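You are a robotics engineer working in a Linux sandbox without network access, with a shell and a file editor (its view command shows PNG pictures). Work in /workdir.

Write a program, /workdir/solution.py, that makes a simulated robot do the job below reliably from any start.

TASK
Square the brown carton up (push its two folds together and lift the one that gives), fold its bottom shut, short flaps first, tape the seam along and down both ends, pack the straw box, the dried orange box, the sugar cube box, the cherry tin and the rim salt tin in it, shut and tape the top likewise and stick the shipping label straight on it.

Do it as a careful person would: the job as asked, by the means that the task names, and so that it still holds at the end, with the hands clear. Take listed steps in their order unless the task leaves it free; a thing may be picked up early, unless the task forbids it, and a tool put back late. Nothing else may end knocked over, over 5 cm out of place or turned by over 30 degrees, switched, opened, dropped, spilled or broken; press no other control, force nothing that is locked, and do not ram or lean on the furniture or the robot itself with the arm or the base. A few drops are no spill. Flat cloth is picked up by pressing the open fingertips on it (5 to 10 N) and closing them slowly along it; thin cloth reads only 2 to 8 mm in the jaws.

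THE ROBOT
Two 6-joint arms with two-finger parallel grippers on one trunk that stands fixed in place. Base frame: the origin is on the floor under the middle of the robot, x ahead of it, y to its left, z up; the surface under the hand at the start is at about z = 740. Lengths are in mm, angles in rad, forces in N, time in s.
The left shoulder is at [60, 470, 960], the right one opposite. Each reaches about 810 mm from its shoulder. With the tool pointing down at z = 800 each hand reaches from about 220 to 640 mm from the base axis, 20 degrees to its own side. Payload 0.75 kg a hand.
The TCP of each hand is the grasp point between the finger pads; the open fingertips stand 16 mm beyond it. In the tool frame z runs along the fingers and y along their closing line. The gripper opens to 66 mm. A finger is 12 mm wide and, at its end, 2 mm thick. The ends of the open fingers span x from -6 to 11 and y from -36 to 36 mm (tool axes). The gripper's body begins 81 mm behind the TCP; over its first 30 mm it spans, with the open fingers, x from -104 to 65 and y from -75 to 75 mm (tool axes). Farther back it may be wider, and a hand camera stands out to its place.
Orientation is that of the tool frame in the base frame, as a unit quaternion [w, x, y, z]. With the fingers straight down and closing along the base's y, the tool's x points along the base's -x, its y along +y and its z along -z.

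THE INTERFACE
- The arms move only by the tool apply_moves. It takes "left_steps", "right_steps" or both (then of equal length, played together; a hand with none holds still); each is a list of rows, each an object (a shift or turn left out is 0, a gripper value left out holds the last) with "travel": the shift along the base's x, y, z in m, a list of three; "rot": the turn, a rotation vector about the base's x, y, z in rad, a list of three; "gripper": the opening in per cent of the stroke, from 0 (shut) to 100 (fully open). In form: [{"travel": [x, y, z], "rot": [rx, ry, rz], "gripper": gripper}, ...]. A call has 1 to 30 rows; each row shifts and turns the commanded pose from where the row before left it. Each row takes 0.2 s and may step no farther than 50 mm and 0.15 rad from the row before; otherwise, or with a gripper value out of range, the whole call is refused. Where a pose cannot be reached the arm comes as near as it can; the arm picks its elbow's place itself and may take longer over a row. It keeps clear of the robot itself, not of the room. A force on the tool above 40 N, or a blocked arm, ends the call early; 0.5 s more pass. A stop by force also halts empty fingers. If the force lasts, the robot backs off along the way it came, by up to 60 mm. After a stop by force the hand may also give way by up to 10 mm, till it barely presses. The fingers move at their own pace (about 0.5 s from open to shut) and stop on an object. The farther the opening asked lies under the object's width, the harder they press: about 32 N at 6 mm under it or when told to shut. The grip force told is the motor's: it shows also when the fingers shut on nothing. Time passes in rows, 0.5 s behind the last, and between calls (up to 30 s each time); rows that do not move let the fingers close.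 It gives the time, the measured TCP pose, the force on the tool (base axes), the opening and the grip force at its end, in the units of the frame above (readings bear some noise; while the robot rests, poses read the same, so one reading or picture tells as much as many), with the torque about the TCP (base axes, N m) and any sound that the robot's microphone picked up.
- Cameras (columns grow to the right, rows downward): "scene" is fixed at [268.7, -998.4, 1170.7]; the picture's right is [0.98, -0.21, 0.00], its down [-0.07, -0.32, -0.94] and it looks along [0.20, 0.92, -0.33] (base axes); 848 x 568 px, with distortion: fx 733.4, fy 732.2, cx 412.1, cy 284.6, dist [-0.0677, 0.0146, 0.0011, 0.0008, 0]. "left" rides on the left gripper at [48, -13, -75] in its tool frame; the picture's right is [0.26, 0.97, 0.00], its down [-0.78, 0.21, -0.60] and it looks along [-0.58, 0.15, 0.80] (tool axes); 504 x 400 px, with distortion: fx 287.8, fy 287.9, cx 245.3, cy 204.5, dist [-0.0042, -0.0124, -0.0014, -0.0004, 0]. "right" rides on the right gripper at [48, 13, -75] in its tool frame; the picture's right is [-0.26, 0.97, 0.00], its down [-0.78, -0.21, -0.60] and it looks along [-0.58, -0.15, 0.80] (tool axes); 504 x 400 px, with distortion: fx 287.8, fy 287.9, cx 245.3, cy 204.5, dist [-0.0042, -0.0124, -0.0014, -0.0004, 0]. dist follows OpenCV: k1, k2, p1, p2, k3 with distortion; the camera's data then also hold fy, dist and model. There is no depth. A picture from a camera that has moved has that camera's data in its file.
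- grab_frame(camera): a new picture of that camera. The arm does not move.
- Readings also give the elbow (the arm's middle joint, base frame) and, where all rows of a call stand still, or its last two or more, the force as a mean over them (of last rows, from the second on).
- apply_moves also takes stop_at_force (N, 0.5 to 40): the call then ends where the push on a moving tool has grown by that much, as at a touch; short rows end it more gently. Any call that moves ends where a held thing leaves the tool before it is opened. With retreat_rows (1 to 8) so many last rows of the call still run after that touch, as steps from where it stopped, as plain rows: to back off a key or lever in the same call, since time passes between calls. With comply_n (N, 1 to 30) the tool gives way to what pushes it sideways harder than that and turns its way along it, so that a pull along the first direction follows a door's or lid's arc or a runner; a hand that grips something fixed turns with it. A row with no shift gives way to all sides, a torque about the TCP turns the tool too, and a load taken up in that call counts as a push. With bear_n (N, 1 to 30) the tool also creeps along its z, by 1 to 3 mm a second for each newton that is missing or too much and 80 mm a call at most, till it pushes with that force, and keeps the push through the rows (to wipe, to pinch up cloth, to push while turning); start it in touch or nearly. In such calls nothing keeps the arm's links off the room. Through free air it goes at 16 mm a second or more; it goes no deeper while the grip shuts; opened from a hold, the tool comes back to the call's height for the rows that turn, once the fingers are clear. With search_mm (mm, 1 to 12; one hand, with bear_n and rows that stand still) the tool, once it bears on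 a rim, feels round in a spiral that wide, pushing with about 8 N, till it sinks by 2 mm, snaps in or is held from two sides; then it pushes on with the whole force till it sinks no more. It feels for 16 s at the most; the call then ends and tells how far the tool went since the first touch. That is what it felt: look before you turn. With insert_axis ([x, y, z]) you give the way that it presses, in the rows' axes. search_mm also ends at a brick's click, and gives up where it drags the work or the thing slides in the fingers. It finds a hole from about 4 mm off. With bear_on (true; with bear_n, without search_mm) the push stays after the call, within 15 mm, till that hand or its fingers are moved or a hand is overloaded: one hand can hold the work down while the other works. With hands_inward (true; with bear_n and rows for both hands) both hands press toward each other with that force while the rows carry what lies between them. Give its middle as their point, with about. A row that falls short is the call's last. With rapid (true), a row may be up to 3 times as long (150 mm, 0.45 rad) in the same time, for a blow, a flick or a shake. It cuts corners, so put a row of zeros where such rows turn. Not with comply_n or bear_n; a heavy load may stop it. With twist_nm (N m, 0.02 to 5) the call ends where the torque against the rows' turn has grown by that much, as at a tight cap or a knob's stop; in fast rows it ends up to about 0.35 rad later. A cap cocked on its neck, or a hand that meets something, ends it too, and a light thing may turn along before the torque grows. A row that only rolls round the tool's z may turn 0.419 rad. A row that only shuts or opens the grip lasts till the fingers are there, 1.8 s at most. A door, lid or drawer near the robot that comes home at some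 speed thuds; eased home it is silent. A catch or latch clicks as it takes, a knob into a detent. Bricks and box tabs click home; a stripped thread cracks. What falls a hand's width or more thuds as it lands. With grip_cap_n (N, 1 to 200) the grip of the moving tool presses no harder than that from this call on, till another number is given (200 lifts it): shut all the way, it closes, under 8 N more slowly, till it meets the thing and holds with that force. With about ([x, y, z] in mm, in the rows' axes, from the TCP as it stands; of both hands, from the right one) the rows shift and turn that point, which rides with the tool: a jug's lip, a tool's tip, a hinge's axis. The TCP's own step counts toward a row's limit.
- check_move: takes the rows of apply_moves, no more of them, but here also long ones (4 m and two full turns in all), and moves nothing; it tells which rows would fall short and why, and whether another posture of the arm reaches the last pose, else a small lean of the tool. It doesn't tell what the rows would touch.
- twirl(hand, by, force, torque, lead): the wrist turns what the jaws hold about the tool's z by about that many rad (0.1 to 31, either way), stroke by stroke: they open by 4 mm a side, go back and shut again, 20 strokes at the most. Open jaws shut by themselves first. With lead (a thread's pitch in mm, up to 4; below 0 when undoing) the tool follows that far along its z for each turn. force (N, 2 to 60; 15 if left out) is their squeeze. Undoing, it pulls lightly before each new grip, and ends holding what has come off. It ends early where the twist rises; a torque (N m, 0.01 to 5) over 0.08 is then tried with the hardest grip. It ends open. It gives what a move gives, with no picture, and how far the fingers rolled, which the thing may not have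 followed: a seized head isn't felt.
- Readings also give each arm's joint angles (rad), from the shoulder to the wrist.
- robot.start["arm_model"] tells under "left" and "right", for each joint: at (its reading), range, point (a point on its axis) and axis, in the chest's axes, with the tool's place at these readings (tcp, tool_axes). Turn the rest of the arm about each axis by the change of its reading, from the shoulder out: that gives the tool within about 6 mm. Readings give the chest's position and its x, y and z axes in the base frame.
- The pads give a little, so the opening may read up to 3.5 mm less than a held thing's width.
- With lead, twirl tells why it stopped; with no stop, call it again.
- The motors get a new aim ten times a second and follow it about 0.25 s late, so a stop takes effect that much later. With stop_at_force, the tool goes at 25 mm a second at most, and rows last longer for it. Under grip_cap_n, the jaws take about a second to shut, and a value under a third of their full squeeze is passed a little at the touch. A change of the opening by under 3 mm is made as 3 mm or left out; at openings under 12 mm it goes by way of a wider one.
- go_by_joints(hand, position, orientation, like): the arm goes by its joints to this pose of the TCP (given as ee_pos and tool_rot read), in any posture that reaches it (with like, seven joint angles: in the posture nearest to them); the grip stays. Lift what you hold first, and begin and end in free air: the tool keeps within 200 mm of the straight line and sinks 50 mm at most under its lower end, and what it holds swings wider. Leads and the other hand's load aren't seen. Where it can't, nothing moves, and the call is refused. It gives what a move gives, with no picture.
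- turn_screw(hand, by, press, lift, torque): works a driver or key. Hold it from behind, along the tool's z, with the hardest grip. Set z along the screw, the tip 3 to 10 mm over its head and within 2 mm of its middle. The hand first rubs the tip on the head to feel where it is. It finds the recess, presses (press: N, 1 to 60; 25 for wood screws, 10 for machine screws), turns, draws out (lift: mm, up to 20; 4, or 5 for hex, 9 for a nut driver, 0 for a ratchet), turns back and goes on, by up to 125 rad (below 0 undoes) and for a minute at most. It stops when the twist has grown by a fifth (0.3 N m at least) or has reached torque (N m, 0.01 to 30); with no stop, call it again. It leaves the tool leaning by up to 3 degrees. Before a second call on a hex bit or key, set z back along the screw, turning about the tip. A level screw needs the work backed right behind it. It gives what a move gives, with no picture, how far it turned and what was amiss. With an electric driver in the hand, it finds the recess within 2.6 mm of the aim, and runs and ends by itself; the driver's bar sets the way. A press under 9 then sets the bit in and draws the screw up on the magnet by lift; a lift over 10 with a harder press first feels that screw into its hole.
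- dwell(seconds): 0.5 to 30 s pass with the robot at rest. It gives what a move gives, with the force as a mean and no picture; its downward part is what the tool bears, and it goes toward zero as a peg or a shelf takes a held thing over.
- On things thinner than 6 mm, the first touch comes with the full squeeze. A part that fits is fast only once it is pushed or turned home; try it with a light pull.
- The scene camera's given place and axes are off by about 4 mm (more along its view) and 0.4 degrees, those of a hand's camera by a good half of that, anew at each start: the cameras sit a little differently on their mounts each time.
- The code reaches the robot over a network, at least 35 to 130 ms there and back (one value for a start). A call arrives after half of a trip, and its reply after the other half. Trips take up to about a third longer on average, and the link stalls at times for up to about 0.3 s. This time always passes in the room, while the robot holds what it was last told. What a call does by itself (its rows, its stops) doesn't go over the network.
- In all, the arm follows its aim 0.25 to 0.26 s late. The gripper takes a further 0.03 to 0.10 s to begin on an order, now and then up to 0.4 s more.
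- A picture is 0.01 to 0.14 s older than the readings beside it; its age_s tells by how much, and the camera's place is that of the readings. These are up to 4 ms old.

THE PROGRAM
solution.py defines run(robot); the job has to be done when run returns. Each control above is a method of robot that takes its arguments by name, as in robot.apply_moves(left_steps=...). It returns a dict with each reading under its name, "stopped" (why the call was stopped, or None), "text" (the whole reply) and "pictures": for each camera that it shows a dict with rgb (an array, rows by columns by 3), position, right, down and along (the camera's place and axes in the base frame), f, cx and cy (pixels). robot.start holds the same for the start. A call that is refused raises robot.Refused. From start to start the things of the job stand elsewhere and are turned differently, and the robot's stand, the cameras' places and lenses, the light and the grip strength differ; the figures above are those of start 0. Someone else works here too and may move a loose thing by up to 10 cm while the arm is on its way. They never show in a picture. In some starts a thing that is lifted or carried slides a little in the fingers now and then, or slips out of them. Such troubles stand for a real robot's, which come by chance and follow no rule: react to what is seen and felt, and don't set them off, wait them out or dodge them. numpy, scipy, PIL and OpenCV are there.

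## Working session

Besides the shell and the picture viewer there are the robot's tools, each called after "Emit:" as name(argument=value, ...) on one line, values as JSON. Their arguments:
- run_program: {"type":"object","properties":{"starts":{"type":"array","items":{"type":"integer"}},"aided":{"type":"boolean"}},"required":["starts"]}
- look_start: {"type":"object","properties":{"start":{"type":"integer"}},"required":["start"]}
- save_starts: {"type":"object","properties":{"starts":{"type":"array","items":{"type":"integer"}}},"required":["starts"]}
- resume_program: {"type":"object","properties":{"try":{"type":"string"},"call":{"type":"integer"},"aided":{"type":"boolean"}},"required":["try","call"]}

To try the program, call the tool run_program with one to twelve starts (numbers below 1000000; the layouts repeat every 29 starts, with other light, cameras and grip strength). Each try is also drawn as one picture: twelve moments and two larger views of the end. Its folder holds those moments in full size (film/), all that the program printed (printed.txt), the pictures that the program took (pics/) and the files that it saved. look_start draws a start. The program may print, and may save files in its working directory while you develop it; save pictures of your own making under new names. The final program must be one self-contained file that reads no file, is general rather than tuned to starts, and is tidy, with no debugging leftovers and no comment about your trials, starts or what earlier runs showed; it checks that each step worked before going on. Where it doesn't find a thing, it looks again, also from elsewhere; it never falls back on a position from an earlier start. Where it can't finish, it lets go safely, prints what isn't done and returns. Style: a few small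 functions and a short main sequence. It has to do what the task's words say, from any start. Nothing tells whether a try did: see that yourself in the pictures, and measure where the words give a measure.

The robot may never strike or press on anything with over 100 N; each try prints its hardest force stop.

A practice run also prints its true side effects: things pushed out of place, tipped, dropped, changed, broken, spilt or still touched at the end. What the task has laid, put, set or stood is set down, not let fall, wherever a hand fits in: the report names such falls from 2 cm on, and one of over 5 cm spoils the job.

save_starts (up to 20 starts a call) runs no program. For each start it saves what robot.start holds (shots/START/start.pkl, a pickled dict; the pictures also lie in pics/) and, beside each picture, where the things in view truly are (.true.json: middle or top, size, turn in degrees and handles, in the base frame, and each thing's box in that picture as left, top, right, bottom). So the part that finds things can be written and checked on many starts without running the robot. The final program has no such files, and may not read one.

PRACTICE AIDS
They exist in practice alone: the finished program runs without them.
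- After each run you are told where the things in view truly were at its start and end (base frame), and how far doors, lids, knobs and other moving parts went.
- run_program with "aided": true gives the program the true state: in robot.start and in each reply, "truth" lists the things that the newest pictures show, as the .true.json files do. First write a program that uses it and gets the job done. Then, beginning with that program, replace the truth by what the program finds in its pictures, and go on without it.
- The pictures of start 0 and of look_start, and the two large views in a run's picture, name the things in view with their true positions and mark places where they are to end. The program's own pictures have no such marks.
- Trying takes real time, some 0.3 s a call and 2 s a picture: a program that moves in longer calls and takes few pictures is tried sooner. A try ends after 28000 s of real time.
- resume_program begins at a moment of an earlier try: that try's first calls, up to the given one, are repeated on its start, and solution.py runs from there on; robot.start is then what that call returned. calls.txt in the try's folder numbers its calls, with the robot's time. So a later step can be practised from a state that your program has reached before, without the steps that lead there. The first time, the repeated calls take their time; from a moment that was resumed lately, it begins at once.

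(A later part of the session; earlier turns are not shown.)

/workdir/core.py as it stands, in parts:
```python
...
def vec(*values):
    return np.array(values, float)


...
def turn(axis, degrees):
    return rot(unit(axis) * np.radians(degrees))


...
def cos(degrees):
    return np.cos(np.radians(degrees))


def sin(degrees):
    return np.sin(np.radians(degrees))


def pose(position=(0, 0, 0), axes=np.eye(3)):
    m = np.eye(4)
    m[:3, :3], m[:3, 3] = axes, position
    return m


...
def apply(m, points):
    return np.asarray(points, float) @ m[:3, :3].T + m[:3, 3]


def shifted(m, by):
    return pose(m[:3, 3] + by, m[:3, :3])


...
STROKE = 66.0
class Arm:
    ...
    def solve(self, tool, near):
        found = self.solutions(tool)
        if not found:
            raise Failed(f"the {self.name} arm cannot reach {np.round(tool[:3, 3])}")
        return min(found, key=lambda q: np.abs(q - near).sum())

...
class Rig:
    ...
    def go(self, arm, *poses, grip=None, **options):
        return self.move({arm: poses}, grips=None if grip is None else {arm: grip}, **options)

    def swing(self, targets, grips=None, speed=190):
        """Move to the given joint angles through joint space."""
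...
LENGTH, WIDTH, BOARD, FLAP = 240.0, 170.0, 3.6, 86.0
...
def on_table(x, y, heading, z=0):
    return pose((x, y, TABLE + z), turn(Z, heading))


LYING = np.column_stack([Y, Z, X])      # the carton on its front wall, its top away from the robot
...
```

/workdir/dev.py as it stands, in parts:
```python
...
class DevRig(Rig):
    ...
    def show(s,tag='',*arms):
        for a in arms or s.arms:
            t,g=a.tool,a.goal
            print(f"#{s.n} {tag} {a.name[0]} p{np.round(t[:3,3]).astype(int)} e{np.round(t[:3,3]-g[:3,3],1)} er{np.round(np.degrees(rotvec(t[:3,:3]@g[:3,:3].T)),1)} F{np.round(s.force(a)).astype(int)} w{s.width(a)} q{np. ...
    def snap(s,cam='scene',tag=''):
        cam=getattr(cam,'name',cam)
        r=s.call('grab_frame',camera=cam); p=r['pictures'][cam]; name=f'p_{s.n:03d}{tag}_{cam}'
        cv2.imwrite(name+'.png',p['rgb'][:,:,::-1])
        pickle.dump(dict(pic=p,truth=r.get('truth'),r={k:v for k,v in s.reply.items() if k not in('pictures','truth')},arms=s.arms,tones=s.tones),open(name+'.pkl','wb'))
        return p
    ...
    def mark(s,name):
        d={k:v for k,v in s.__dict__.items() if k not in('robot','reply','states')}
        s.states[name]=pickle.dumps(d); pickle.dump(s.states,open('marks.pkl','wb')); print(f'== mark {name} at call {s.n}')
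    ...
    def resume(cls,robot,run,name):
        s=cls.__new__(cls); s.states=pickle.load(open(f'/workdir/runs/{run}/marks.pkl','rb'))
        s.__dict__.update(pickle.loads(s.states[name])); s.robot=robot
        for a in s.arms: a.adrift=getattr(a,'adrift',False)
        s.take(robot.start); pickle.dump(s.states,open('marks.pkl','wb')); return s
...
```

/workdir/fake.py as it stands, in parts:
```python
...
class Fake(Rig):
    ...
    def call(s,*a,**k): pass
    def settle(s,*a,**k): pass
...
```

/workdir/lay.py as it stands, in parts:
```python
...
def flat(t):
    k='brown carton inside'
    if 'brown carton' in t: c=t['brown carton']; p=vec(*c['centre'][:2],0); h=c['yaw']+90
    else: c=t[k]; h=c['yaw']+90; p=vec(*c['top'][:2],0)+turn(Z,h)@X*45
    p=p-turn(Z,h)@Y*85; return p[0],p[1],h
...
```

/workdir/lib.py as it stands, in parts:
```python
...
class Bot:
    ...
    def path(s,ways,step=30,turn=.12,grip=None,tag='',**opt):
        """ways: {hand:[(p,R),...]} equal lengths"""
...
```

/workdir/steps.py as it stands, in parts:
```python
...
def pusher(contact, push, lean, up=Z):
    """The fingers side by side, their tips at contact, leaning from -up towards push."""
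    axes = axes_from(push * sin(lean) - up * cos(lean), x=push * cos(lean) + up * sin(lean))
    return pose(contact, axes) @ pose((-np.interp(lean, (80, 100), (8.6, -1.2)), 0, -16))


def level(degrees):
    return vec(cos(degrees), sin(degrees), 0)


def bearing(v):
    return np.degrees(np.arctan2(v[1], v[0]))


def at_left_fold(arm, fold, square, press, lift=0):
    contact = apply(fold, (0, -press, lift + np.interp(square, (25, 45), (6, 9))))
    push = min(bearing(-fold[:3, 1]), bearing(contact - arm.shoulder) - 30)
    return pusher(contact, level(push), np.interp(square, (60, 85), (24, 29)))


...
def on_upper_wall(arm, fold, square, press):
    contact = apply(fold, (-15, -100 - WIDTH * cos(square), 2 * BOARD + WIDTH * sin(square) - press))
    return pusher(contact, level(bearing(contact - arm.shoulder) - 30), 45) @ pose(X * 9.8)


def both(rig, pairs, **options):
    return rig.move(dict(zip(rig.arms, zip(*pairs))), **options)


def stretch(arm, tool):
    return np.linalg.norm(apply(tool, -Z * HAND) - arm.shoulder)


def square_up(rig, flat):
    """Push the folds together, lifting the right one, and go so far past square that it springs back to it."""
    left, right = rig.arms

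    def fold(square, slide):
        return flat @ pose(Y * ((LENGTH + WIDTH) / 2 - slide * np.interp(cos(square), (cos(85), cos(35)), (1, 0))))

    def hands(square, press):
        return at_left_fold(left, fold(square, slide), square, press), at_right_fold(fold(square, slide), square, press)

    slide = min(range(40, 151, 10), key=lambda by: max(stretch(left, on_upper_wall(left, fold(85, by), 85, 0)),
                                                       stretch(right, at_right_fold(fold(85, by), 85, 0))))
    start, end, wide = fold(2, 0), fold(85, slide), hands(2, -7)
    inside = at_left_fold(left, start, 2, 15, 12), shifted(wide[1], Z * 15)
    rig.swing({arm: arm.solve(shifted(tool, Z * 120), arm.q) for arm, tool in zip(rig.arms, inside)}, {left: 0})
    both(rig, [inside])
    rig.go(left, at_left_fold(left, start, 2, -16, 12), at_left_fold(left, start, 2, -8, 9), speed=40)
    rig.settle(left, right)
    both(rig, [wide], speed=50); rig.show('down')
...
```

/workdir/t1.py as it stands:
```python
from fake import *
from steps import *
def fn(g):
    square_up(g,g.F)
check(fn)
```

Emit:
resume_program(try="012_start0", call=44, aided=true)

```text
start 0: the program ran to its end; ended at 184 s after 53 calls; force stops 2, the hardest at 46 N; side effects: none; picture: runs/044_start0/film.png
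truly, at the start (base frame, mm): brown carton middle [475.0, 35.0, 742.0], turned -90.0 degrees; straw box middle [310.0, 156.0, 753.0], turned -89.0 degrees; brown carton inside top [430.0, 35.0, 828.0], turned -90.0 degrees; dried orange box middle [402.0, 339.0, 757.0], turned -90.0 degrees; sugar cube box middle [507.0, 465.0, 755.0], turned -127.0 degrees; cherry tin middle [587.0, 300.0, 760.0], turned 159.0 degrees; rim salt tin middle [646.0, 207.0, 754.0], turned -94.0 degrees; shipping label middle [565.0, -505.0, 815.0], turned -90.0 degrees; brown carton left bottom flap middle [385.0, 70.0, 749.0], turned to 0.0 degrees (shut 90.0, open 0.0); brown carton left wall middle [475.0, 70.0, 749.0], turned to 2.0 degrees (shut 90.0, open 0.0); brown carton front bottom flap middle [381.0, 35.0, 742.0], turned to 0.0 degrees (shut 90.0, open 0.0); brown carton back bottom flap middle [381.0, -135.0, 752.0], turned to 0.0 degrees (shut 90.0, open 0.0); brown carton right bottom flap middle [385.0, -170.0, 745.0], turned to -0.0 degrees (shut 90.0, open 0.0); brown carton left top flap middle [565.0, 70.0, 749.0], turned to 0.0 degrees (shut 90.0, open 0.0); brown carton back wall middle [475.0, -135.0, 752.0], turned to 178.0 degrees (shut 90.0, open 0.0); brown carton front top flap middle [569.0, 35.0, 742.0], turned to 0.0 degrees (shut 90.0, open 0.0)
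truly, at the end (base frame, mm): straw box middle [310.0, 156.0, 753.0], turned -89.0 degrees; brown carton inside top [436.0, 57.0, 828.0], turned -92.0 degrees; dried orange box middle [402.0, 339.0, 757.0], turned -90.0 degrees; sugar cube box middle [507.0, 465.0, 755.0], turned -127.0 degrees; cherry tin middle [587.0, 300.0, 760.0], turned 159.0 degrees; rim salt tin middle [646.0, 207.0, 754.0], turned -94.0 degrees; shipping label middle [565.0, -505.0, 815.0], turned -90.0 degrees; red tape gun middle [514.0, -363.0, 769.0], turned 5.0 degrees
truly, parts that move: brown carton left bottom flap turns from 90 (shut) to 0 (open) degrees: 0 at the start, 0 to 0 on the way, 0 at the end; brown carton left wall turns from 90 (shut) to 0 (open) degrees: 2 at the start, 2 to 87.6 on the way, 2 at the end; brown carton front bottom flap turns from 90 (shut) to 0 (open) degrees: 0 at the start, 0 to 0.2 on the way, 0.2 at the end; brown carton back bottom flap turns from 90 (shut) to 0 (open) degrees: 0 at the start, 0 to 0 on the way, 0 at the end; brown carton right bottom flap turns from 90 (shut) to 0 (open) degrees: -0 at the start, -0 to -0 on the way, 0 at the end; brown carton left top flap turns from 90 (shut) to 0 (open) degrees: 0 at the start, 0 to 0 on the way, 0 at the end; brown carton back wall turns from 90 (shut) to 0 (open) degrees: 178 at the start, 92.4 to 178 on the way, 178 at the end; brown carton front top flap turns from 90 (shut) to 0 (open) degrees: 0 at the start, 0 to 0.2 on the way, 0.2 at the end
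5  0.8 -2.2]
#58 left off front [477.0, -4.0, 742.0] -90.0 0 in [433.0, -4.0, 829.0] -90.0 lw=84.6 rw=84.6
#59  l p[464  13 931] e[ 1.3 -1.7 12. ] er[-1.1 -0.7 -0. ] F[ 2 -2  9] w0.0 q[0.7 0.6 1.4 0.8 0.7 1.9]
#59  r p[ 496 -129  913] e[ 3.5 -2.1  4.8] er[ 0.2 -0.5 -0.5] F[ 0 -2  9] w65.9 q[ 0.6  0.5  1.5  0.5  0.8 -2.2]
#60 right off front [476.0, 42.0, 742.0] -91.0 0 in [431.0, 43.0, 828.0] -91.0 lw=27.1 rw=27.1
#61 135 front [476.0, 42.0, 742.0] -91.0 0 in [431.0, 43.0, 828.0] -91.0 lw=27.1 rw=27.1
#61  l p[459 143 874] e[-1.8 -0.1 -0.4] er[-0.  -0.  -0.1] F[ 6 -4 -1] w0.0 q[0.5 0.4 1.9 1.2 0.6 1.4]
#62 90 front [476.0, 42.0, 742.0] -91.0 0 in [431.0, 43.0, 828.0] -91.0 lw=27.1 rw=27.1
#63 free front [476.0, 42.0, 742.0] -91.0 0 in [431.0, 43.0, 828.0] -91.0 lw=27.1 rw=27.1
[479.21  -6.78 828.6 ]
#64  front [476.0, 42.0, 742.0] -91.0 0 in [431.0, 43.0, 828.0] -91.0 lw=27.1 rw=27.1
== mark square at call 64
2 e [1.73 1.05 8.91] dq [ 1.12 -0.19 -0.14 -0.2 ] tau [-7.8  -3.07  0.03  0.75] F [-2.2 -0.4 17.2]
5 e [ 1.73  1.05 11.91] dq [ 1.47 -0.2  -0.14 -0.54] tau [-8.86 -2.46  0.    1.6 ] F [-5.4 -2.6 21.1]
8 e [ 2.76  1.66 14.92] dq [ 1.82 -0.22 -0.14 -0.53] tau [-9.81 -2.03  0.07  2.29] F [-8.3 -3.6 24.5]
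11 e [ 2.94  1.76 17.93] dq [ 2.18 -0.25 -0.14 -0.8 ] tau [-8.91  0.19 -0.03  3.57] F [-13.4  -7.5  25.5]
14 e [ 3.26  2.34 20.68] dq [ 2.48 -0.22 -0.26 -1.02] tau [-9.22  0.9  -0.04  4.16] F [-15.9  -9.2  27.5]
8 e [ 4.16  2.28 15.18] dq [ 1.77 -0.05 -0.26 -0.36] tau [-2.3  -0.26  0.08  0.5 ] F [-3.6 -0.7  5.7]
2 e [2.95 1.57 9.16] dq [ 1.06 -0.01 -0.26 -0.08] tau [-2.12 -3.05 -0.07 -1.48] F [6.3 3.6 1.2]
2 e [-0.3   0.5   2.07] dq [ 0.41 -0.17 -0.03 -0.02] tau [-4.46 -1.5  -0.06  0.49] F [-0.7 -1.6 13.8]
5 e [-0.3   0.5   5.07] dq [ 0.9  -0.19 -0.03 -0.49] tau [-4.85  1.22  0.01  2.22] F [-7.7 -5.6 19.9]
8 e [-0.3   0.5   8.07] dq [ 1.39 -0.21 -0.03 -0.96] tau [-6.38  1.74 -0.12  2.92] F [-9.7 -8.5 26.3]
11 e [-0.3   0.5  11.07] dq [ 1.88 -0.23 -0.03 -1.42] tau [-8.2   1.88 -0.02  3.65] F [-11.6  -9.6  33.6]
  #85 >> ['stopped in row 1 (right hand): the force on the tool passed its limit at 40 N (the readings are from after the stop); the commanded pose is now the measured one']
2 e [-0.66  0.03  4.87] dq [ 1.1  -0.44 -0.41 -0.34] tau [-6.5   2.36 -0.03  0.45] F [-15.7  -0.4  28.5]
  #94 >> ['stopped in row 1 (left hand): the force on the tool passed its limit at 46 N (the readings are from after the stop); the commanded pose is now the measured one']
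```

```bash
cd /workdir && head -20 runs/044_start0/printed.txt | cut -c1-200; cat > solution.py <<'EOF'
import sys; sys.path.insert(0,'/workdir')
from dev import *
from steps import *
class D(DevRig):
    def angles(s,tag=''):
        super().angles(tag)
        if tag=='left off': s.mark('leftoff'); raise StopIteration
def run(robot):
    g=D.resume(robot,'012_start0','survey'); L,R=g.arms
    F=on_table(*g.mem['place'])
    try: C=square_up(g,F)
    except StopIteration: pass
    end=F@pose(Y*(205-40))
    g.go(L,on_upper_wall(L,end,85,6),speed=40); g.angles('p'); g.show(); g.snap(L); g.snap()
    for k in range(5):
        g.go(R,shifted(R.goal,Z*3-Y*3),speed=40); g.angles(); g.show()
    g.snap()
EOF
```

```text
#51 down l p[480 174 758] e[-0.2 -0.2  1.3] er[-0.3  0.   0.1] F[-1  1  4] w0.0 q[0.5 0.8 1.5 0.6 0.8 1.6]
#51 down r p[ 507 -267  770] e[3.  1.3 2.3] er[ 0.1 -0.4  0. ] F[-3 -2  3] w65.9 q[ 0.4  0.6  1.8 -0.1  0.4 -1. ]
#52 10 front None -90.0 0 in [444.0, 34.0, 829.0] -92.0 lw=7.9 rw=7.9
#52  l p[491 166 757] e[11.7 23.6  0.3] er[ 0.9 -0.2  1.6] F[-13  24  10] w0.0 q[0.5 0.8 1.5 0.5 0.8 1.7]
#52  r p[ 511 -263  785] e[  6.7 -28.5  -6.4] er[-2.9  0.8  0.2] F[  0 -20  -6] w65.9 q[ 0.5  0.6  1.7 -0.2  0.5 -1. ]
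#53 25 front None -90.0 0 in [445.0, 33.0, 829.0] -91.0 lw=26.1 rw=26.1
#53  l p[492 166 758] e[12.4 23.5  0.7] er[ 1.  -0.4  1.5] F[-11  25  10] w0.0 q[0.5 0.8 1.5 0.5 0.8 1.7]
#53  r p[ 515 -248  837] e[ 10.9 -25.9   3.4] er[-2.6 -0.3  0.1] F[ -4 -20   2] w65.9 q[ 0.5  0.5  1.7 -0.2  0.7 -1. ]
#54 45 front None -90.0 0 in [437.0, 35.0, 829.0] -91.0 lw=39.8 rw=39.7
#55 85 front None -90.0 0 in [433.0, -9.0, 832.0] -91.0 lw=87.0 rw=87.0
#55  l p[480 128 758] e[ 0.1  2.3 -0.6] er[ 0.4 -0.   0.1] F[-6  7  2] w0.0 q[0.5 0.8 1.5 0.7 0.8 1.6]
#55  r p[ 496 -129  924] e[ 2.9 -3.4  1.3] er[-0.3 -0.5 -0.2] F[-10  -7  -1] w65.9 q[ 0.6  0.4  1.5  0.4  0.8 -2.2]
#57 held front [477.0, -9.0, 745.0] -91.0 1 in [433.0, -10.0, 832.0] -91.0 lw=87.6 rw=87.6
#57  r p[ 496 -128  915] e[ 3.2 -1.1  6.4] er[ 0.2 -0.7 -0.1] F[2 0 8] w65.9 q[ 0.6  0.5  1.5  0.5  0.8 -2.2]
#58 left off front [477.0, -4.0, 742.0] -90.0 0 in [433.0, -4.0, 829.0] -90.0 lw=84.6 rw=84.6
#59  l p[464  13 931] e[ 1.3 -1.7 12. ] er[-1.1 -0.7 -0. ] F[ 2 -2  9] w0.0 q[0.7 0.6 1.4 0.8 0.7 1.9]
#59  r p[ 496 -129  913] e[ 3.5 -2.1  4.8] er[ 0.2 -0.5 -0.5] F[ 0 -2  9] w65.9 q[ 0.6  0.5  1.5  0.5  0.8 -2.2]
#60 right off front [476.0, 42.0, 742.0] -91.0 0 in [431.0, 43.0, 828.0] -91.0 lw=27.1 rw=27.1
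#61 135 front [476.0, 42.0, 742.0] -91.0 0 in [431.0, 43.0, 828.0] -91.0 lw=27.1 rw=27.1
#61  l p[459 143 874] e[-1.8 -0.1 -0.4] er[-0.  -0.  -0.1] F[ 6 -4 -1] w0.0 q[0.5 0.4 1.9 1.2 0.6 1.4]
```

Emit:
resume_program(try="012_start0", call=44, aided=true)

```text
start 0: the program ran to its end; ended at 127 s after 23 calls; force stops 0; side effects: none; picture: runs/045_start0/film.png
truly, at the start (base frame, mm): brown carton middle [475.0, 35.0, 742.0], turned -90.0 degrees; straw box middle [310.0, 156.0, 753.0], turned -89.0 degrees; brown carton inside top [430.0, 35.0, 828.0], turned -90.0 degrees; dried orange box middle [402.0, 339.0, 757.0], turned -90.0 degrees; sugar cube box middle [507.0, 465.0, 755.0], turned -127.0 degrees; cherry tin middle [587.0, 300.0, 760.0], turned 159.0 degrees; rim salt tin middle [646.0, 207.0, 754.0], turned -94.0 degrees; shipping label middle [565.0, -505.0, 815.0], turned -90.0 degrees; brown carton left bottom flap middle [385.0, 70.0, 749.0], turned to 0.0 degrees (shut 90.0, open 0.0); brown carton left wall middle [475.0, 70.0, 749.0], turned to 2.0 degrees (shut 90.0, open 0.0); brown carton front bottom flap middle [381.0, 35.0, 742.0], turned to 0.0 degrees (shut 90.0, open 0.0); brown carton back bottom flap middle [381.0, -135.0, 752.0], turned to 0.0 degrees (shut 90.0, open 0.0); brown carton right bottom flap middle [385.0, -170.0, 745.0], turned to -0.0 degrees (shut 90.0, open 0.0); brown carton left top flap middle [565.0, 70.0, 749.0], turned to 0.0 degrees (shut 90.0, open 0.0); brown carton back wall middle [475.0, -135.0, 752.0], turned to 178.0 degrees (shut 90.0, open 0.0); brown carton front top flap middle [569.0, 35.0, 742.0], turned to 0.0 degrees (shut 90.0, open 0.0)
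truly, at the end (base frame, mm): brown carton middle [474.0, 68.0, 742.0], turned -89.0 degrees; straw box middle [310.0, 156.0, 753.0], turned -89.0 degrees; brown carton inside top [430.0, 67.0, 828.0], turned -89.0 degrees; dried orange box middle [402.0, 339.0, 757.0], turned -90.0 degrees; sugar cube box middle [507.0, 465.0, 755.0], turned -127.0 degrees; cherry tin middle [587.0, 300.0, 760.0], turned 159.0 degrees; rim salt tin middle [646.0, 207.0, 754.0], turned -94.0 degrees; shipping label middle [565.0, -505.0, 815.0], turned -90.0 degrees; brown carton back wall middle [477.0, -80.0, 829.0], turned to 150.6 degrees (shut 90.0, open 0.0); brown carton back top flap middle [571.0, -78.0, 829.0], turned to 0.0 degrees (shut 90.0, open 0.0); brown carton right wall middle [478.0, -127.0, 784.0], turned to 29.4 degrees (shut 90.0, open 0.0); brown carton back bottom flap middle [383.0, -82.0, 829.0], turned to 0.0 degrees (shut 90.0, open 0.0); brown carton right top flap middle [568.0, -125.0, 784.0], turned to -0.0 degrees (shut 90.0, open 0.0); brown carton right bottom flap middle [388.0, -129.0, 784.0], turned to -0.0 degrees (shut 90.0, open 0.0); brown carton left wall middle [473.0, 115.0, 787.0], turned to 29.4 degrees (shut 90.0, open 0.0); brown carton left bottom flap middle [383.0, 113.0, 787.0], turned to 0.0 degrees (shut 90.0, open 0.0)
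truly, parts that move: brown carton left bottom flap turns from 90 (shut) to 0 (open) degrees: 0 at the start, 0 to 0 on the way, 0 at the end; brown carton left wall turns from 90 (shut) to 0 (open) degrees: 2 at the start, 2 to 88.1 on the way, 29.4 at the end; brown carton front bottom flap turns from 90 (shut) to 0 (open) degrees: 0 at the start, 0 to 0.1 on the way, 0.1 at the end; brown carton back bottom flap turns from 90 (shut) to 0 (open) degrees: 0 at the start, 0 to 0 on the way, 0 at the end; brown carton right bottom flap turns from 90 (shut) to 0 (open) degrees: -0 at the start, -0 to -0 on the way, -0 at the end; brown carton left top flap turns from 90 (shut) to 0 (open) degrees: 0 at the start, 0 to 0 on the way, 0 at the end; brown carton back wall turns from 90 (shut) to 0 (open) degrees: 178 at the start, 91.9 to 178 on the way, 150.6 at the end; brown carton front top flap turns from 90 (shut) to 0 (open) degrees: 0 at the start, 0 to 0.2 on the way, 0.2 at the end
0.2  0.7 -1. ]
#54 45 front None -90.0 0 in [433.0, 33.0, 829.0] -89.0 lw=39.5 rw=39.5
#55 85 front None -90.0 0 in [431.0, -12.0, 832.0] -88.0 lw=87.0 rw=87.0
#55  l p[480 128 758] e[ 0.   2.1 -0.7] er[0.3 0.2 0.1] F[-6  6  2] w0.0 q[0.5 0.8 1.5 0.7 0.8 1.6]
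#55  r p[ 496 -130  924] e[ 2.8 -3.9  1. ] er[-0.4 -0.4 -0.3] F[-10  -8  -1] w65.9 q[ 0.6  0.4  1.5  0.4  0.8 -2.2]
#57 held front [476.0, -9.0, 745.0] -88.0 1 in [432.0, -13.0, 832.0] -88.0 lw=88.1 rw=88.1
#57  r p[ 496 -128  915] e[ 3.2 -1.5  7. ] er[ 0.5 -1.   0.1] F[ 1 -1  8] w65.9 q[ 0.6  0.5  1.5  0.5  0.8 -2.3]
#58 left off front [476.0, -8.0, 742.0] -88.0 0 in [431.0, -10.0, 829.0] -88.0 lw=86.4 rw=86.4
== mark leftoff at call 58
#59 p front [476.0, -8.0, 742.0] -88.0 0 in [432.0, -10.0, 829.0] -88.0 lw=86.2 rw=86.2
#59  l p[462   7 932] e[-0.6 -2.1  9. ] er[-0.9 -0.5  0.2] F[1 0 7] w0.0 q[0.7 0.6 1.4 0.8 0.7 2. ]
#59  r p[ 496 -128  914] e[ 3.1 -1.2  5.7] er[ 0.6 -0.9 -0. ] F[ 0 -2  9] w65.9 q[ 0.6  0.5  1.5  0.5  0.8 -2.3]
#62  front [476.0, -8.0, 742.0] -88.0 0 in [431.0, -10.0, 828.0] -88.0 lw=84.9 rw=84.9
#62  l p[461   7 930] e[-0.9 -2.1  7.5] er[-0.8 -0.4  0.2] F[2 0 6] w0.0 q[0.7 0.6 1.4 0.8 0.7 2. ]
#62  r p[ 495 -132  913] e[ 2.  -1.8  2.3] er[ 0.1 -0.4 -0.1] F[10  4 -2] w65.9 q[ 0.5  0.4  1.5  0.5  0.8 -2.3]
#63  front [476.0, -8.0, 742.0] -88.0 0 in [431.0, -10.0, 828.0] -88.0 lw=83.5 rw=83.5
#63  l p[461   7 930] e[-0.9 -2.1  7.5] er[-0.8 -0.4  0.2] F[2 0 7] w0.0 q[0.7 0.6 1.4 0.8 0.7 2. ]
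#63  r p[ 494 -135  913] e[ 1.5 -2.  -0.9] er[-0.2 -0.1 -0.1] F[11  6 -3] w65.9 q[ 0.5  0.4  1.5  0.5  0.8 -2.3]
#64  front [474.0, 63.0, 743.0] -89.0 1 in [430.0, 64.0, 830.0] -89.0 lw=56.9 rw=56.9
#64  l p[461   7 925] e[-1.  -1.5  2.5] er[-0.4 -0.2  0.2] F[2 0 4] w0.0 q[0.7 0.6 1.4 0.8 0.7 2. ]
#64  r p[ 493 -136  916] e[ 0.3 -0.6 -0.9] er[-0.2 -0.1  0. ] F[10  6 -2] w65.9 q[ 0.5  0.4  1.5  0.5  0.8 -2.3]
#65  front [474.0, 68.0, 742.0] -89.0 0 in [430.0, 67.0, 828.0] -89.0 lw=29.4 rw=29.4
#65  l p[461   7 925] e[-1.  -1.5  2.5] er[-0.4 -0.2  0.2] F[0 0 3] w0.0 q[0.7 0.6 1.4 0.8 0.7 2. ]
#65  r p[ 494 -140  921] e[ 0.9 -0.9  1.1] er[-0.  -0.2 -0. ] F[10  6 -2] w65.9 q[ 0.5  0.4  1.5  0.5  0.8 -2.3]
#66  front [474.0, 68.0, 742.0] -89.0 0 in [430.0, 67.0, 828.0] -89.0 lw=29.4 rw=29.4
#66  l p[461   8 924] e[-1.4 -1.1  1.7] er[-0.4 -0.1  0.2] F[1 0 3] w0.0 q[0.7 0.6 1.4 0.8 0.7 2. ]
#66  r p[ 493 -143  923] e[ 0.5 -0.8  0. ] er[-0.1 -0.1  0. ] F[10  7 -2] w65.9 q[ 0.5  0.4  1.5  0.5  0.8 -2.3]
```

```bash
cd /workdir && python - <<'EOF'
s=open('steps.py').read()
a=s.index('def at_left_fold'); b=s.index('def both')
s=s[:a]+'''def at_left_fold(arm, fold, square, press, lift=0, lean=24):
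    """The shut fingers against the left fold, or so much higher on the wall."""
    contact = apply(fold, (0, -press, lift + np.interp(square, (25, 45), (6, 9))))
    push = min(bearing(-fold[:3, 1]), bearing(contact - arm.shoulder) - 30)
    return pusher(contact, level(push), lean + np.interp(square, (60, 85), (0, 5)))


def at_right_fold(fold, square, press, hover=10):
    """One finger behind the right fold; the other is higher, and comes over the carton as that opens."""
    tilt, swivel = np.interp(square, (25, 45, 85, 120), (20, 30, 30, 22)), np.interp(square, (45, 85), (-90, -35))
    below = STROKE * sin(tilt) - BOARD - hover
    corner = vec(0, -LENGTH - WIDTH * cos(square) - BOARD * sin(square), BOARD + WIDTH * sin(square))
    tip = corner + vec(0, press + below * min(cos(square) / sin(square), np.interp(square, (45, 65), (-0.2, 0.2))), -below)
    axes = turn(Z, swivel) @ turn(X, tilt) @ turn(Y, np.interp(square, (85, 120), (5, -20))) @ turn(X, 180)
    return fold @ pose(tip, axes) @ pose((1.2, -STROKE / 2, -16))


'''+s[b:]
a=s.index("    slide = min(range(40"); 
s=s[:a]+'''    slide = min(range(40, 171, 10), key=lambda by: max(stretch(left, at_left_fold(left, fold(85, by), 85, 0)),
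                                                       stretch(right, at_right_fold(fold(85, by), 135, 0))))
    start, end, wide = fold(2, 0), fold(85, slide), hands(2, -7)
    inside = at_left_fold(left, start, 2, 15, 12), shifted(wide[1], Z * 15)
    rig.swing({arm: arm.solve(shifted(tool, Z * 120), arm.q) for arm, tool in zip(rig.arms, inside)}, {left: 0})
    both(rig, [inside])
    rig.go(left, at_left_fold(left, start, 2, -16, 12), at_left_fold(left, start, 2, -8, 9), speed=40)
    rig.settle(left, right)
    both(rig, [wide], speed=50)
    both(rig, [hands(*stage) for stage in ((2, 8), (6, 25), (10, 25))], speed=25); rig.angles('10')
    both(rig, [hands(square, 25) for square in (15, 20, 25)], speed=40); rig.angles('25')
    both(rig, [hands(a, np.interp(a, (25, 45), (25, 3))) for a in range(30, 86, 5)], speed=70); rig.angles('85')
    rig.go(right, at_right_fold(end, 85, 2, -7), speed=40); rig.angles('held'); rig.show('', right)
    rig.go(left, at_left_fold(left, end, 85, -7, 4), at_left_fold(left, end, 85, 0, 45, 44), speed=60); rig.angles('left up')
    both(rig, [(at_left_fold(left, end, a, 50 * cos(a) - 2, 45, 44), at_right_fold(end, a, 3, -7))
               for a in range(90, 106, 5)], speed=50); rig.angles('105'); rig.show()
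    rig.go(left, shifted(left.goal, flat[:3, 1] * 130 + Z * 100)); rig.angles('left off')
    for r in ((110,115,120),(125,130,135)):
        rig.go(right, *(at_right_fold(end, a, 0, -7) for a in r), speed=70); rig.angles(str(r[-1])); rig.show('', right)
    rig.go(right, *(at_right_fold(end, a, -2, -3) for a in range(130, 89, -5)), speed=70); rig.angles('90')
    rig.go(right, at_right_fold(end, 90, -10, 60), speed=40); rig.angles('free')
    return end @ pose((0, -LENGTH / 2, BOARD + WIDTH / 2), LYING)
'''
open('steps.py','w').write(s)
EOF
python t1.py | grep -v "^[0-9]* \[[^]]*\]  l-[a-z ]*=-\?[0-9]*@$"
cat > solution.py <<'EOF'
import sys; sys.path.insert(0,'/workdir')
from dev import *
from steps import *
def run(robot):
    g=DevRig.resume(robot,'012_start0','survey'); L,R=g.arms
    F=on_table(*g.mem['place'])
    C=square_up(g,F); print(C[:3,3]); g.mem['C0']=C; g.snap(); g.angles(); g.mark('square')
EOF
```

```text
9 [525 100   0]  r-reach=5@120 r-range=6@120
12 [ 461 -132  -15]  l-range=5@25
```

Emit:
resume_program(try="012_start0", call=44, aided=true)

```text
start 0: the program ran to its end; ended at 134 s after 19 calls; force stops 0; side effects: none; picture: runs/046_start0/film.png
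truly, at the start (base frame, mm): brown carton middle [475.0, 35.0, 742.0], turned -90.0 degrees; straw box middle [310.0, 156.0, 753.0], turned -89.0 degrees; brown carton inside top [430.0, 35.0, 828.0], turned -90.0 degrees; dried orange box middle [402.0, 339.0, 757.0], turned -90.0 degrees; sugar cube box middle [507.0, 465.0, 755.0], turned -127.0 degrees; cherry tin middle [587.0, 300.0, 760.0], turned 159.0 degrees; rim salt tin middle [646.0, 207.0, 754.0], turned -94.0 degrees; shipping label middle [565.0, -505.0, 815.0], turned -90.0 degrees; brown carton left bottom flap middle [385.0, 70.0, 749.0], turned to 0.0 degrees (shut 90.0, open 0.0); brown carton left wall middle [475.0, 70.0, 749.0], turned to 2.0 degrees (shut 90.0, open 0.0); brown carton front bottom flap middle [381.0, 35.0, 742.0], turned to 0.0 degrees (shut 90.0, open 0.0); brown carton back bottom flap middle [381.0, -135.0, 752.0], turned to 0.0 degrees (shut 90.0, open 0.0); brown carton right bottom flap middle [385.0, -170.0, 745.0], turned to -0.0 degrees (shut 90.0, open 0.0); brown carton left top flap middle [565.0, 70.0, 749.0], turned to 0.0 degrees (shut 90.0, open 0.0); brown carton back wall middle [475.0, -135.0, 752.0], turned to 178.0 degrees (shut 90.0, open 0.0); brown carton front top flap middle [569.0, 35.0, 742.0], turned to 0.0 degrees (shut 90.0, open 0.0)
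truly, at the end (base frame, mm): brown carton middle [475.0, -67.0, 742.0], turned -92.0 degrees; straw box middle [310.0, 156.0, 753.0], turned -89.0 degrees; dried orange box middle [402.0, 339.0, 757.0], turned -90.0 degrees; sugar cube box middle [507.0, 465.0, 755.0], turned -127.0 degrees; cherry tin middle [587.0, 300.0, 760.0], turned 159.0 degrees; rim salt tin middle [646.0, 207.0, 754.0], turned -94.0 degrees; shipping label middle [565.0, -505.0, 815.0], turned -90.0 degrees; brown carton back wall middle [473.0, -116.0, 908.0], turned to 107.0 degrees (shut 90.0, open 0.0); brown carton back top flap middle [566.0, -120.0, 908.0], turned to 0.0 degrees (shut 90.0, open 0.0); brown carton back bottom flap middle [379.0, -112.0, 908.0], turned to 0.0 degrees (shut 90.0, open 0.0); brown carton right wall middle [469.0, -213.0, 824.0], turned to 73.0 degrees (shut 90.0, open 0.0); brown carton right top flap middle [558.0, -217.0, 824.0], turned to -0.0 degrees (shut 90.0, open 0.0); brown carton right bottom flap middle [379.0, -209.0, 824.0], turned to -0.0 degrees (shut 90.0, open 0.0); brown carton left wall middle [479.0, 30.0, 826.0], turned to 73.0 degrees (shut 90.0, open 0.0); brown carton left bottom flap middle [389.0, 34.0, 826.0], turned to 0.0 degrees (shut 90.0, open 0.0); brown carton left top flap middle [569.0, 26.0, 826.0], turned to 0.0 degrees (shut 90.0, open 0.0)
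truly, parts that move: brown carton left bottom flap turns from 90 (shut) to 0 (open) degrees: 0 at the start, 0 to 0 on the way, 0 at the end; brown carton left wall turns from 90 (shut) to 0 (open) degrees: 2 at the start, 2 to 135 on the way, 73 at the end; brown carton front bottom flap turns from 90 (shut) to 0 (open) degrees: 0 at the start, 0 to 0 on the way, 0 at the end; brown carton back bottom flap turns from 90 (shut) to 0 (open) degrees: 0 at the start, 0 to 0 on the way, 0 at the end; brown carton right bottom flap turns from 90 (shut) to 0 (open) degrees: -0 at the start, -0 to -0 on the way, -0 at the end; brown carton left top flap turns from 90 (shut) to 0 (open) degrees: 0 at the start, 0 to 0 on the way, 0 at the end; brown carton back wall turns from 90 (shut) to 0 (open) degrees: 178 at the start, 45 to 178 on the way, 107 at the end; brown carton front top flap turns from 90 (shut) to 0 (open) degrees: 0 at the start, 0 to 1.1 on the way, 1.1 at the end
#51 10 front None -90.0 0 in [440.0, 34.0, 829.0] -91.0 lw=7.3 rw=7.3
#52 25 front None -90.0 0 in [442.0, 33.0, 829.0] -90.0 lw=25.5 rw=25.5
#54 85 front None -90.0 0 in [429.0, -69.0, 831.0] -90.0 lw=87.1 rw=87.1
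#55 held front None -90.0 0 in [430.0, -70.0, 831.0] -90.0 lw=88.1 rw=88.1
#55  r p[ 496 -186  915] e[ 2.9 -1.9  7.9] er[ 0.3 -1.2  0.1] F[ 3  0 10] w65.9 q[ 0.4  0.4  1.7  0.5  0.7 -2.4]
#56 left up front None -90.0 0 in [431.0, -68.0, 829.0] -90.0 lw=87.0 rw=87.0
#57 105 front None -90.0 0 in [432.0, -64.0, 830.0] -91.0 lw=105.7 rw=105.7
#57  l p[479  88 794] e[-0.8  2.4 -3.9] er[0.1 0.3 0.1] F[10 -4 -8] w0.0 q[0.5 0.8 1.5 1.2 0.8 1.2]
#57  r p[ 493 -133  911] e[ 2.4 -0.5  6.5] er[-0.1 -0.9  0.5] F[-9 -8  2] w65.9 q[ 0.7  0.4  1.5 -0.   0.7 -1.8]
#58 left off front None -90.0 0 in [431.0, -64.0, 829.0] -91.0 fT=1 lw=106.2 rw=106.2
#59 120 front None -90.0 0 in [431.0, -64.0, 828.0] -92.0 fT=1 lw=119.6 rw=119.6
#59  r p[491 -98 897] e[1.3 0.7 7.4] er[ 0.5 -0.9  0.1] F[-7 -8  2] w65.9 q[ 0.8  0.5  1.4 -0.4  0.8 -1.4]
#60 135 front None -90.0 0 in [430.0, -66.0, 828.0] -92.0 fT=1 lw=135.0 rw=135.0
#60  r p[489 -74 869] e[-0.5  0.3  6.4] er[-0.1 -0.6  0.3] F[ -8 -10   4] w65.9 q[ 0.8  0.6  1.4 -0.4  0.8 -1.4]
#61 90 front None -90.0 0 in [430.0, -66.0, 828.0] -92.0 fT=1 lw=93.6 rw=93.6
#62 free front None -90.0 0 in [430.0, -65.0, 828.0] -92.0 fT=1 lw=73.5 rw=73.5
[479.05 -66.78 828.6 ]
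#63  front [475.0, -67.0, 742.0] -92.0 0 in [430.0, -65.0, 828.0] -92.0 lw=73.2 rw=73.2
== mark square at call 63
```

```bash
cd /workdir && python - <<'EOF'
s=open('steps.py').read()
s=s.replace("    rig.go(right, *(at_right_fold(end, a, -2, -3) for a in range(130, 89, -5))","    rig.mem['end']=end; rig.mark('135'); rig.call('dwell',seconds=15)\n    rig.go(right, *(at_right_fold(end, a, -2, -3) for a in range(130, 89, -5))")
open('steps.py','w').write(s)
EOF
```

```text
(no output)
```

Emit:
resume_program(try="012_start0", call=44, aided=true)

```text
start 0: the program ran to its end; ended at 149 s after 20 calls; force stops 0; side effects: none; picture: runs/047_start0/film.png
truly, at the start (base frame, mm): brown carton middle [475.0, 35.0, 742.0], turned -90.0 degrees; straw box middle [310.0, 156.0, 753.0], turned -89.0 degrees; brown carton inside top [430.0, 35.0, 828.0], turned -90.0 degrees; dried orange box middle [402.0, 339.0, 757.0], turned -90.0 degrees; sugar cube box middle [507.0, 465.0, 755.0], turned -127.0 degrees; cherry tin middle [587.0, 300.0, 760.0], turned 159.0 degrees; rim salt tin middle [646.0, 207.0, 754.0], turned -94.0 degrees; shipping label middle [565.0, -505.0, 815.0], turned -90.0 degrees; brown carton left bottom flap middle [385.0, 70.0, 749.0], turned to 0.0 degrees (shut 90.0, open 0.0); brown carton left wall middle [475.0, 70.0, 749.0], turned to 2.0 degrees (shut 90.0, open 0.0); brown carton front bottom flap middle [381.0, 35.0, 742.0], turned to 0.0 degrees (shut 90.0, open 0.0); brown carton back bottom flap middle [381.0, -135.0, 752.0], turned to 0.0 degrees (shut 90.0, open 0.0); brown carton right bottom flap middle [385.0, -170.0, 745.0], turned to -0.0 degrees (shut 90.0, open 0.0); brown carton left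 top flap middle [565.0, 70.0, 749.0], turned to 0.0 degrees (shut 90.0, open 0.0); brown carton back wall middle [475.0, -135.0, 752.0], turned to 178.0 degrees (shut 90.0, open 0.0); brown carton front top flap middle [569.0, 35.0, 742.0], turned to 0.0 degrees (shut 90.0, open 0.0)
truly, at the end (base frame, mm): brown carton middle [474.0, -67.0, 742.0], turned -93.0 degrees; straw box middle [310.0, 156.0, 753.0], turned -89.0 degrees; dried orange box middle [402.0, 339.0, 757.0], turned -90.0 degrees; sugar cube box middle [507.0, 465.0, 755.0], turned -127.0 degrees; cherry tin middle [587.0, 300.0, 760.0], turned 159.0 degrees; rim salt tin middle [646.0, 207.0, 754.0], turned -94.0 degrees; shipping label middle [565.0, -505.0, 815.0], turned -90.0 degrees; brown carton back wall middle [475.0, -55.0, 915.0], turned to 85.9 degrees (shut 90.0, open 0.0); brown carton right wall middle [469.0, -183.0, 829.0], turned to 94.1 degrees (shut 90.0, open 0.0); brown carton back top flap middle [569.0, -59.0, 915.0], turned to 0.0 degrees (shut 90.0, open 0.0); brown carton right top flap middle [559.0, -187.0, 828.0], turned to 0.0 degrees (shut 90.0, open 0.0); brown carton left wall middle [481.0, 61.0, 828.0], turned to 94.1 degrees (shut 90.0, open 0.0); brown carton back bottom flap middle [381.0, -50.0, 915.0], turned to 0.0 degrees (shut 90.0, open 0.0); brown carton right bottom flap middle [379.0, -178.0, 828.0], turned to 0.0 degrees (shut 90.0, open 0.0); brown carton left bottom flap middle [391.0, 65.0, 828.0], turned to -0.0 degrees (shut 90.0, open 0.0); brown carton left top flap middle [571.0, 56.0, 828.0], turned to -0.0 degrees (shut 90.0, open 0.0)
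truly, parts that move: brown carton left bottom flap turns from 90 (shut) to 0 (open) degrees: 0 at the start, 0 to 0 on the way, -0 at the end; brown carton left wall turns from 90 (shut) to 0 (open) degrees: 2 at the start, 2 to 135 on the way, 94.1 at the end; brown carton front bottom flap turns from 90 (shut) to 0 (open) degrees: 0 at the start, 0 to 0 on the way, 0 at the end; brown carton back bottom flap turns from 90 (shut) to 0 (open) degrees: 0 at the start, 0 to 0 on the way, 0 at the end; brown carton right bottom flap turns from 90 (shut) to 0 (open) degrees: -0 at the start, -0 to -0 on the way, 0 at the end; brown carton left top flap turns from 90 (shut) to 0 (open) degrees: 0 at the start, 0 to 0 on the way, -0 at the end; brown carton back wall turns from 90 (shut) to 0 (open) degrees: 178 at the start, 45 to 178 on the way, 85.9 at the end; brown carton front top flap turns from 90 (shut) to 0 (open) degrees: 0 at the start, 0 to 1.1 on the way, 1 at the end
#51 10 front None -90.0 0 in [440.0, 34.0, 829.0] -91.0 lw=7.3 rw=7.3
#52 25 front None -90.0 0 in [441.0, 33.0, 829.0] -90.0 lw=25.0 rw=25.0
#54 85 front None -90.0 0 in [429.0, -70.0, 831.0] -90.0 lw=87.5 rw=87.5
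#55 held front None -90.0 0 in [430.0, -70.0, 831.0] -90.0 lw=87.9 rw=87.9
#55  r p[ 496 -187  914] e[ 3.4 -2.   7.1] er[ 0.2 -1.2  0.2] F[3 0 9] w65.9 q[ 0.4  0.4  1.7  0.5  0.7 -2.4]
#56 left up front None -90.0 0 in [430.0, -68.0, 829.0] -90.0 lw=86.9 rw=86.9
#57 105 front None -90.0 0 in [431.0, -64.0, 829.0] -91.0 lw=105.1 rw=105.1
#57  l p[479  89 795] e[-0.4  3.  -3.2] er[0.1 0.5 0. ] F[ 9 -4 -8] w0.0 q[0.5 0.8 1.5 1.2 0.8 1.2]
#57  r p[ 493 -134  911] e[ 1.9 -1.5  6.6] er[ 0.2 -1.   0.5] F[-6 -7  4] w65.9 q[ 0.7  0.4  1.6 -0.   0.7 -1.8]
#58 left off front None -90.0 0 in [430.0, -64.0, 828.0] -91.0 fT=1 lw=105.8 rw=105.8
#59 120 front None -90.0 0 in [430.0, -63.0, 828.0] -91.0 fT=1 lw=119.7 rw=119.7
#59  r p[490 -97 896] e[0.7 1.5 6.6] er[ 0.3 -0.9  0.2] F[-6 -8  3] w65.9 q[ 0.8  0.5  1.4 -0.4  0.8 -1.4]
#60 135 front None -90.0 0 in [430.0, -66.0, 829.0] -92.0 fT=1 lw=135.0 rw=135.0
#60  r p[489 -74 869] e[-0.7  0.6  6.8] er[ 0.2 -0.6  0.3] F[ -9 -11   5] w65.9 q[ 0.8  0.6  1.4 -0.4  0.8 -1.4]
== mark 135 at call 60
#62 90 front None -90.0 0 in [430.0, -65.0, 828.0] -93.0 fT=1 lw=94.6 rw=94.6
#63 free front None -90.0 0 in [430.0, -65.0, 828.0] -93.0 fT=1 lw=94.1 rw=94.1
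[479.05 -66.78 828.6 ]
#64  front [474.0, -67.0, 742.0] -93.0 0 in [430.0, -65.0, 828.0] -93.0 lw=94.1 rw=94.1
== mark square at call 64
```

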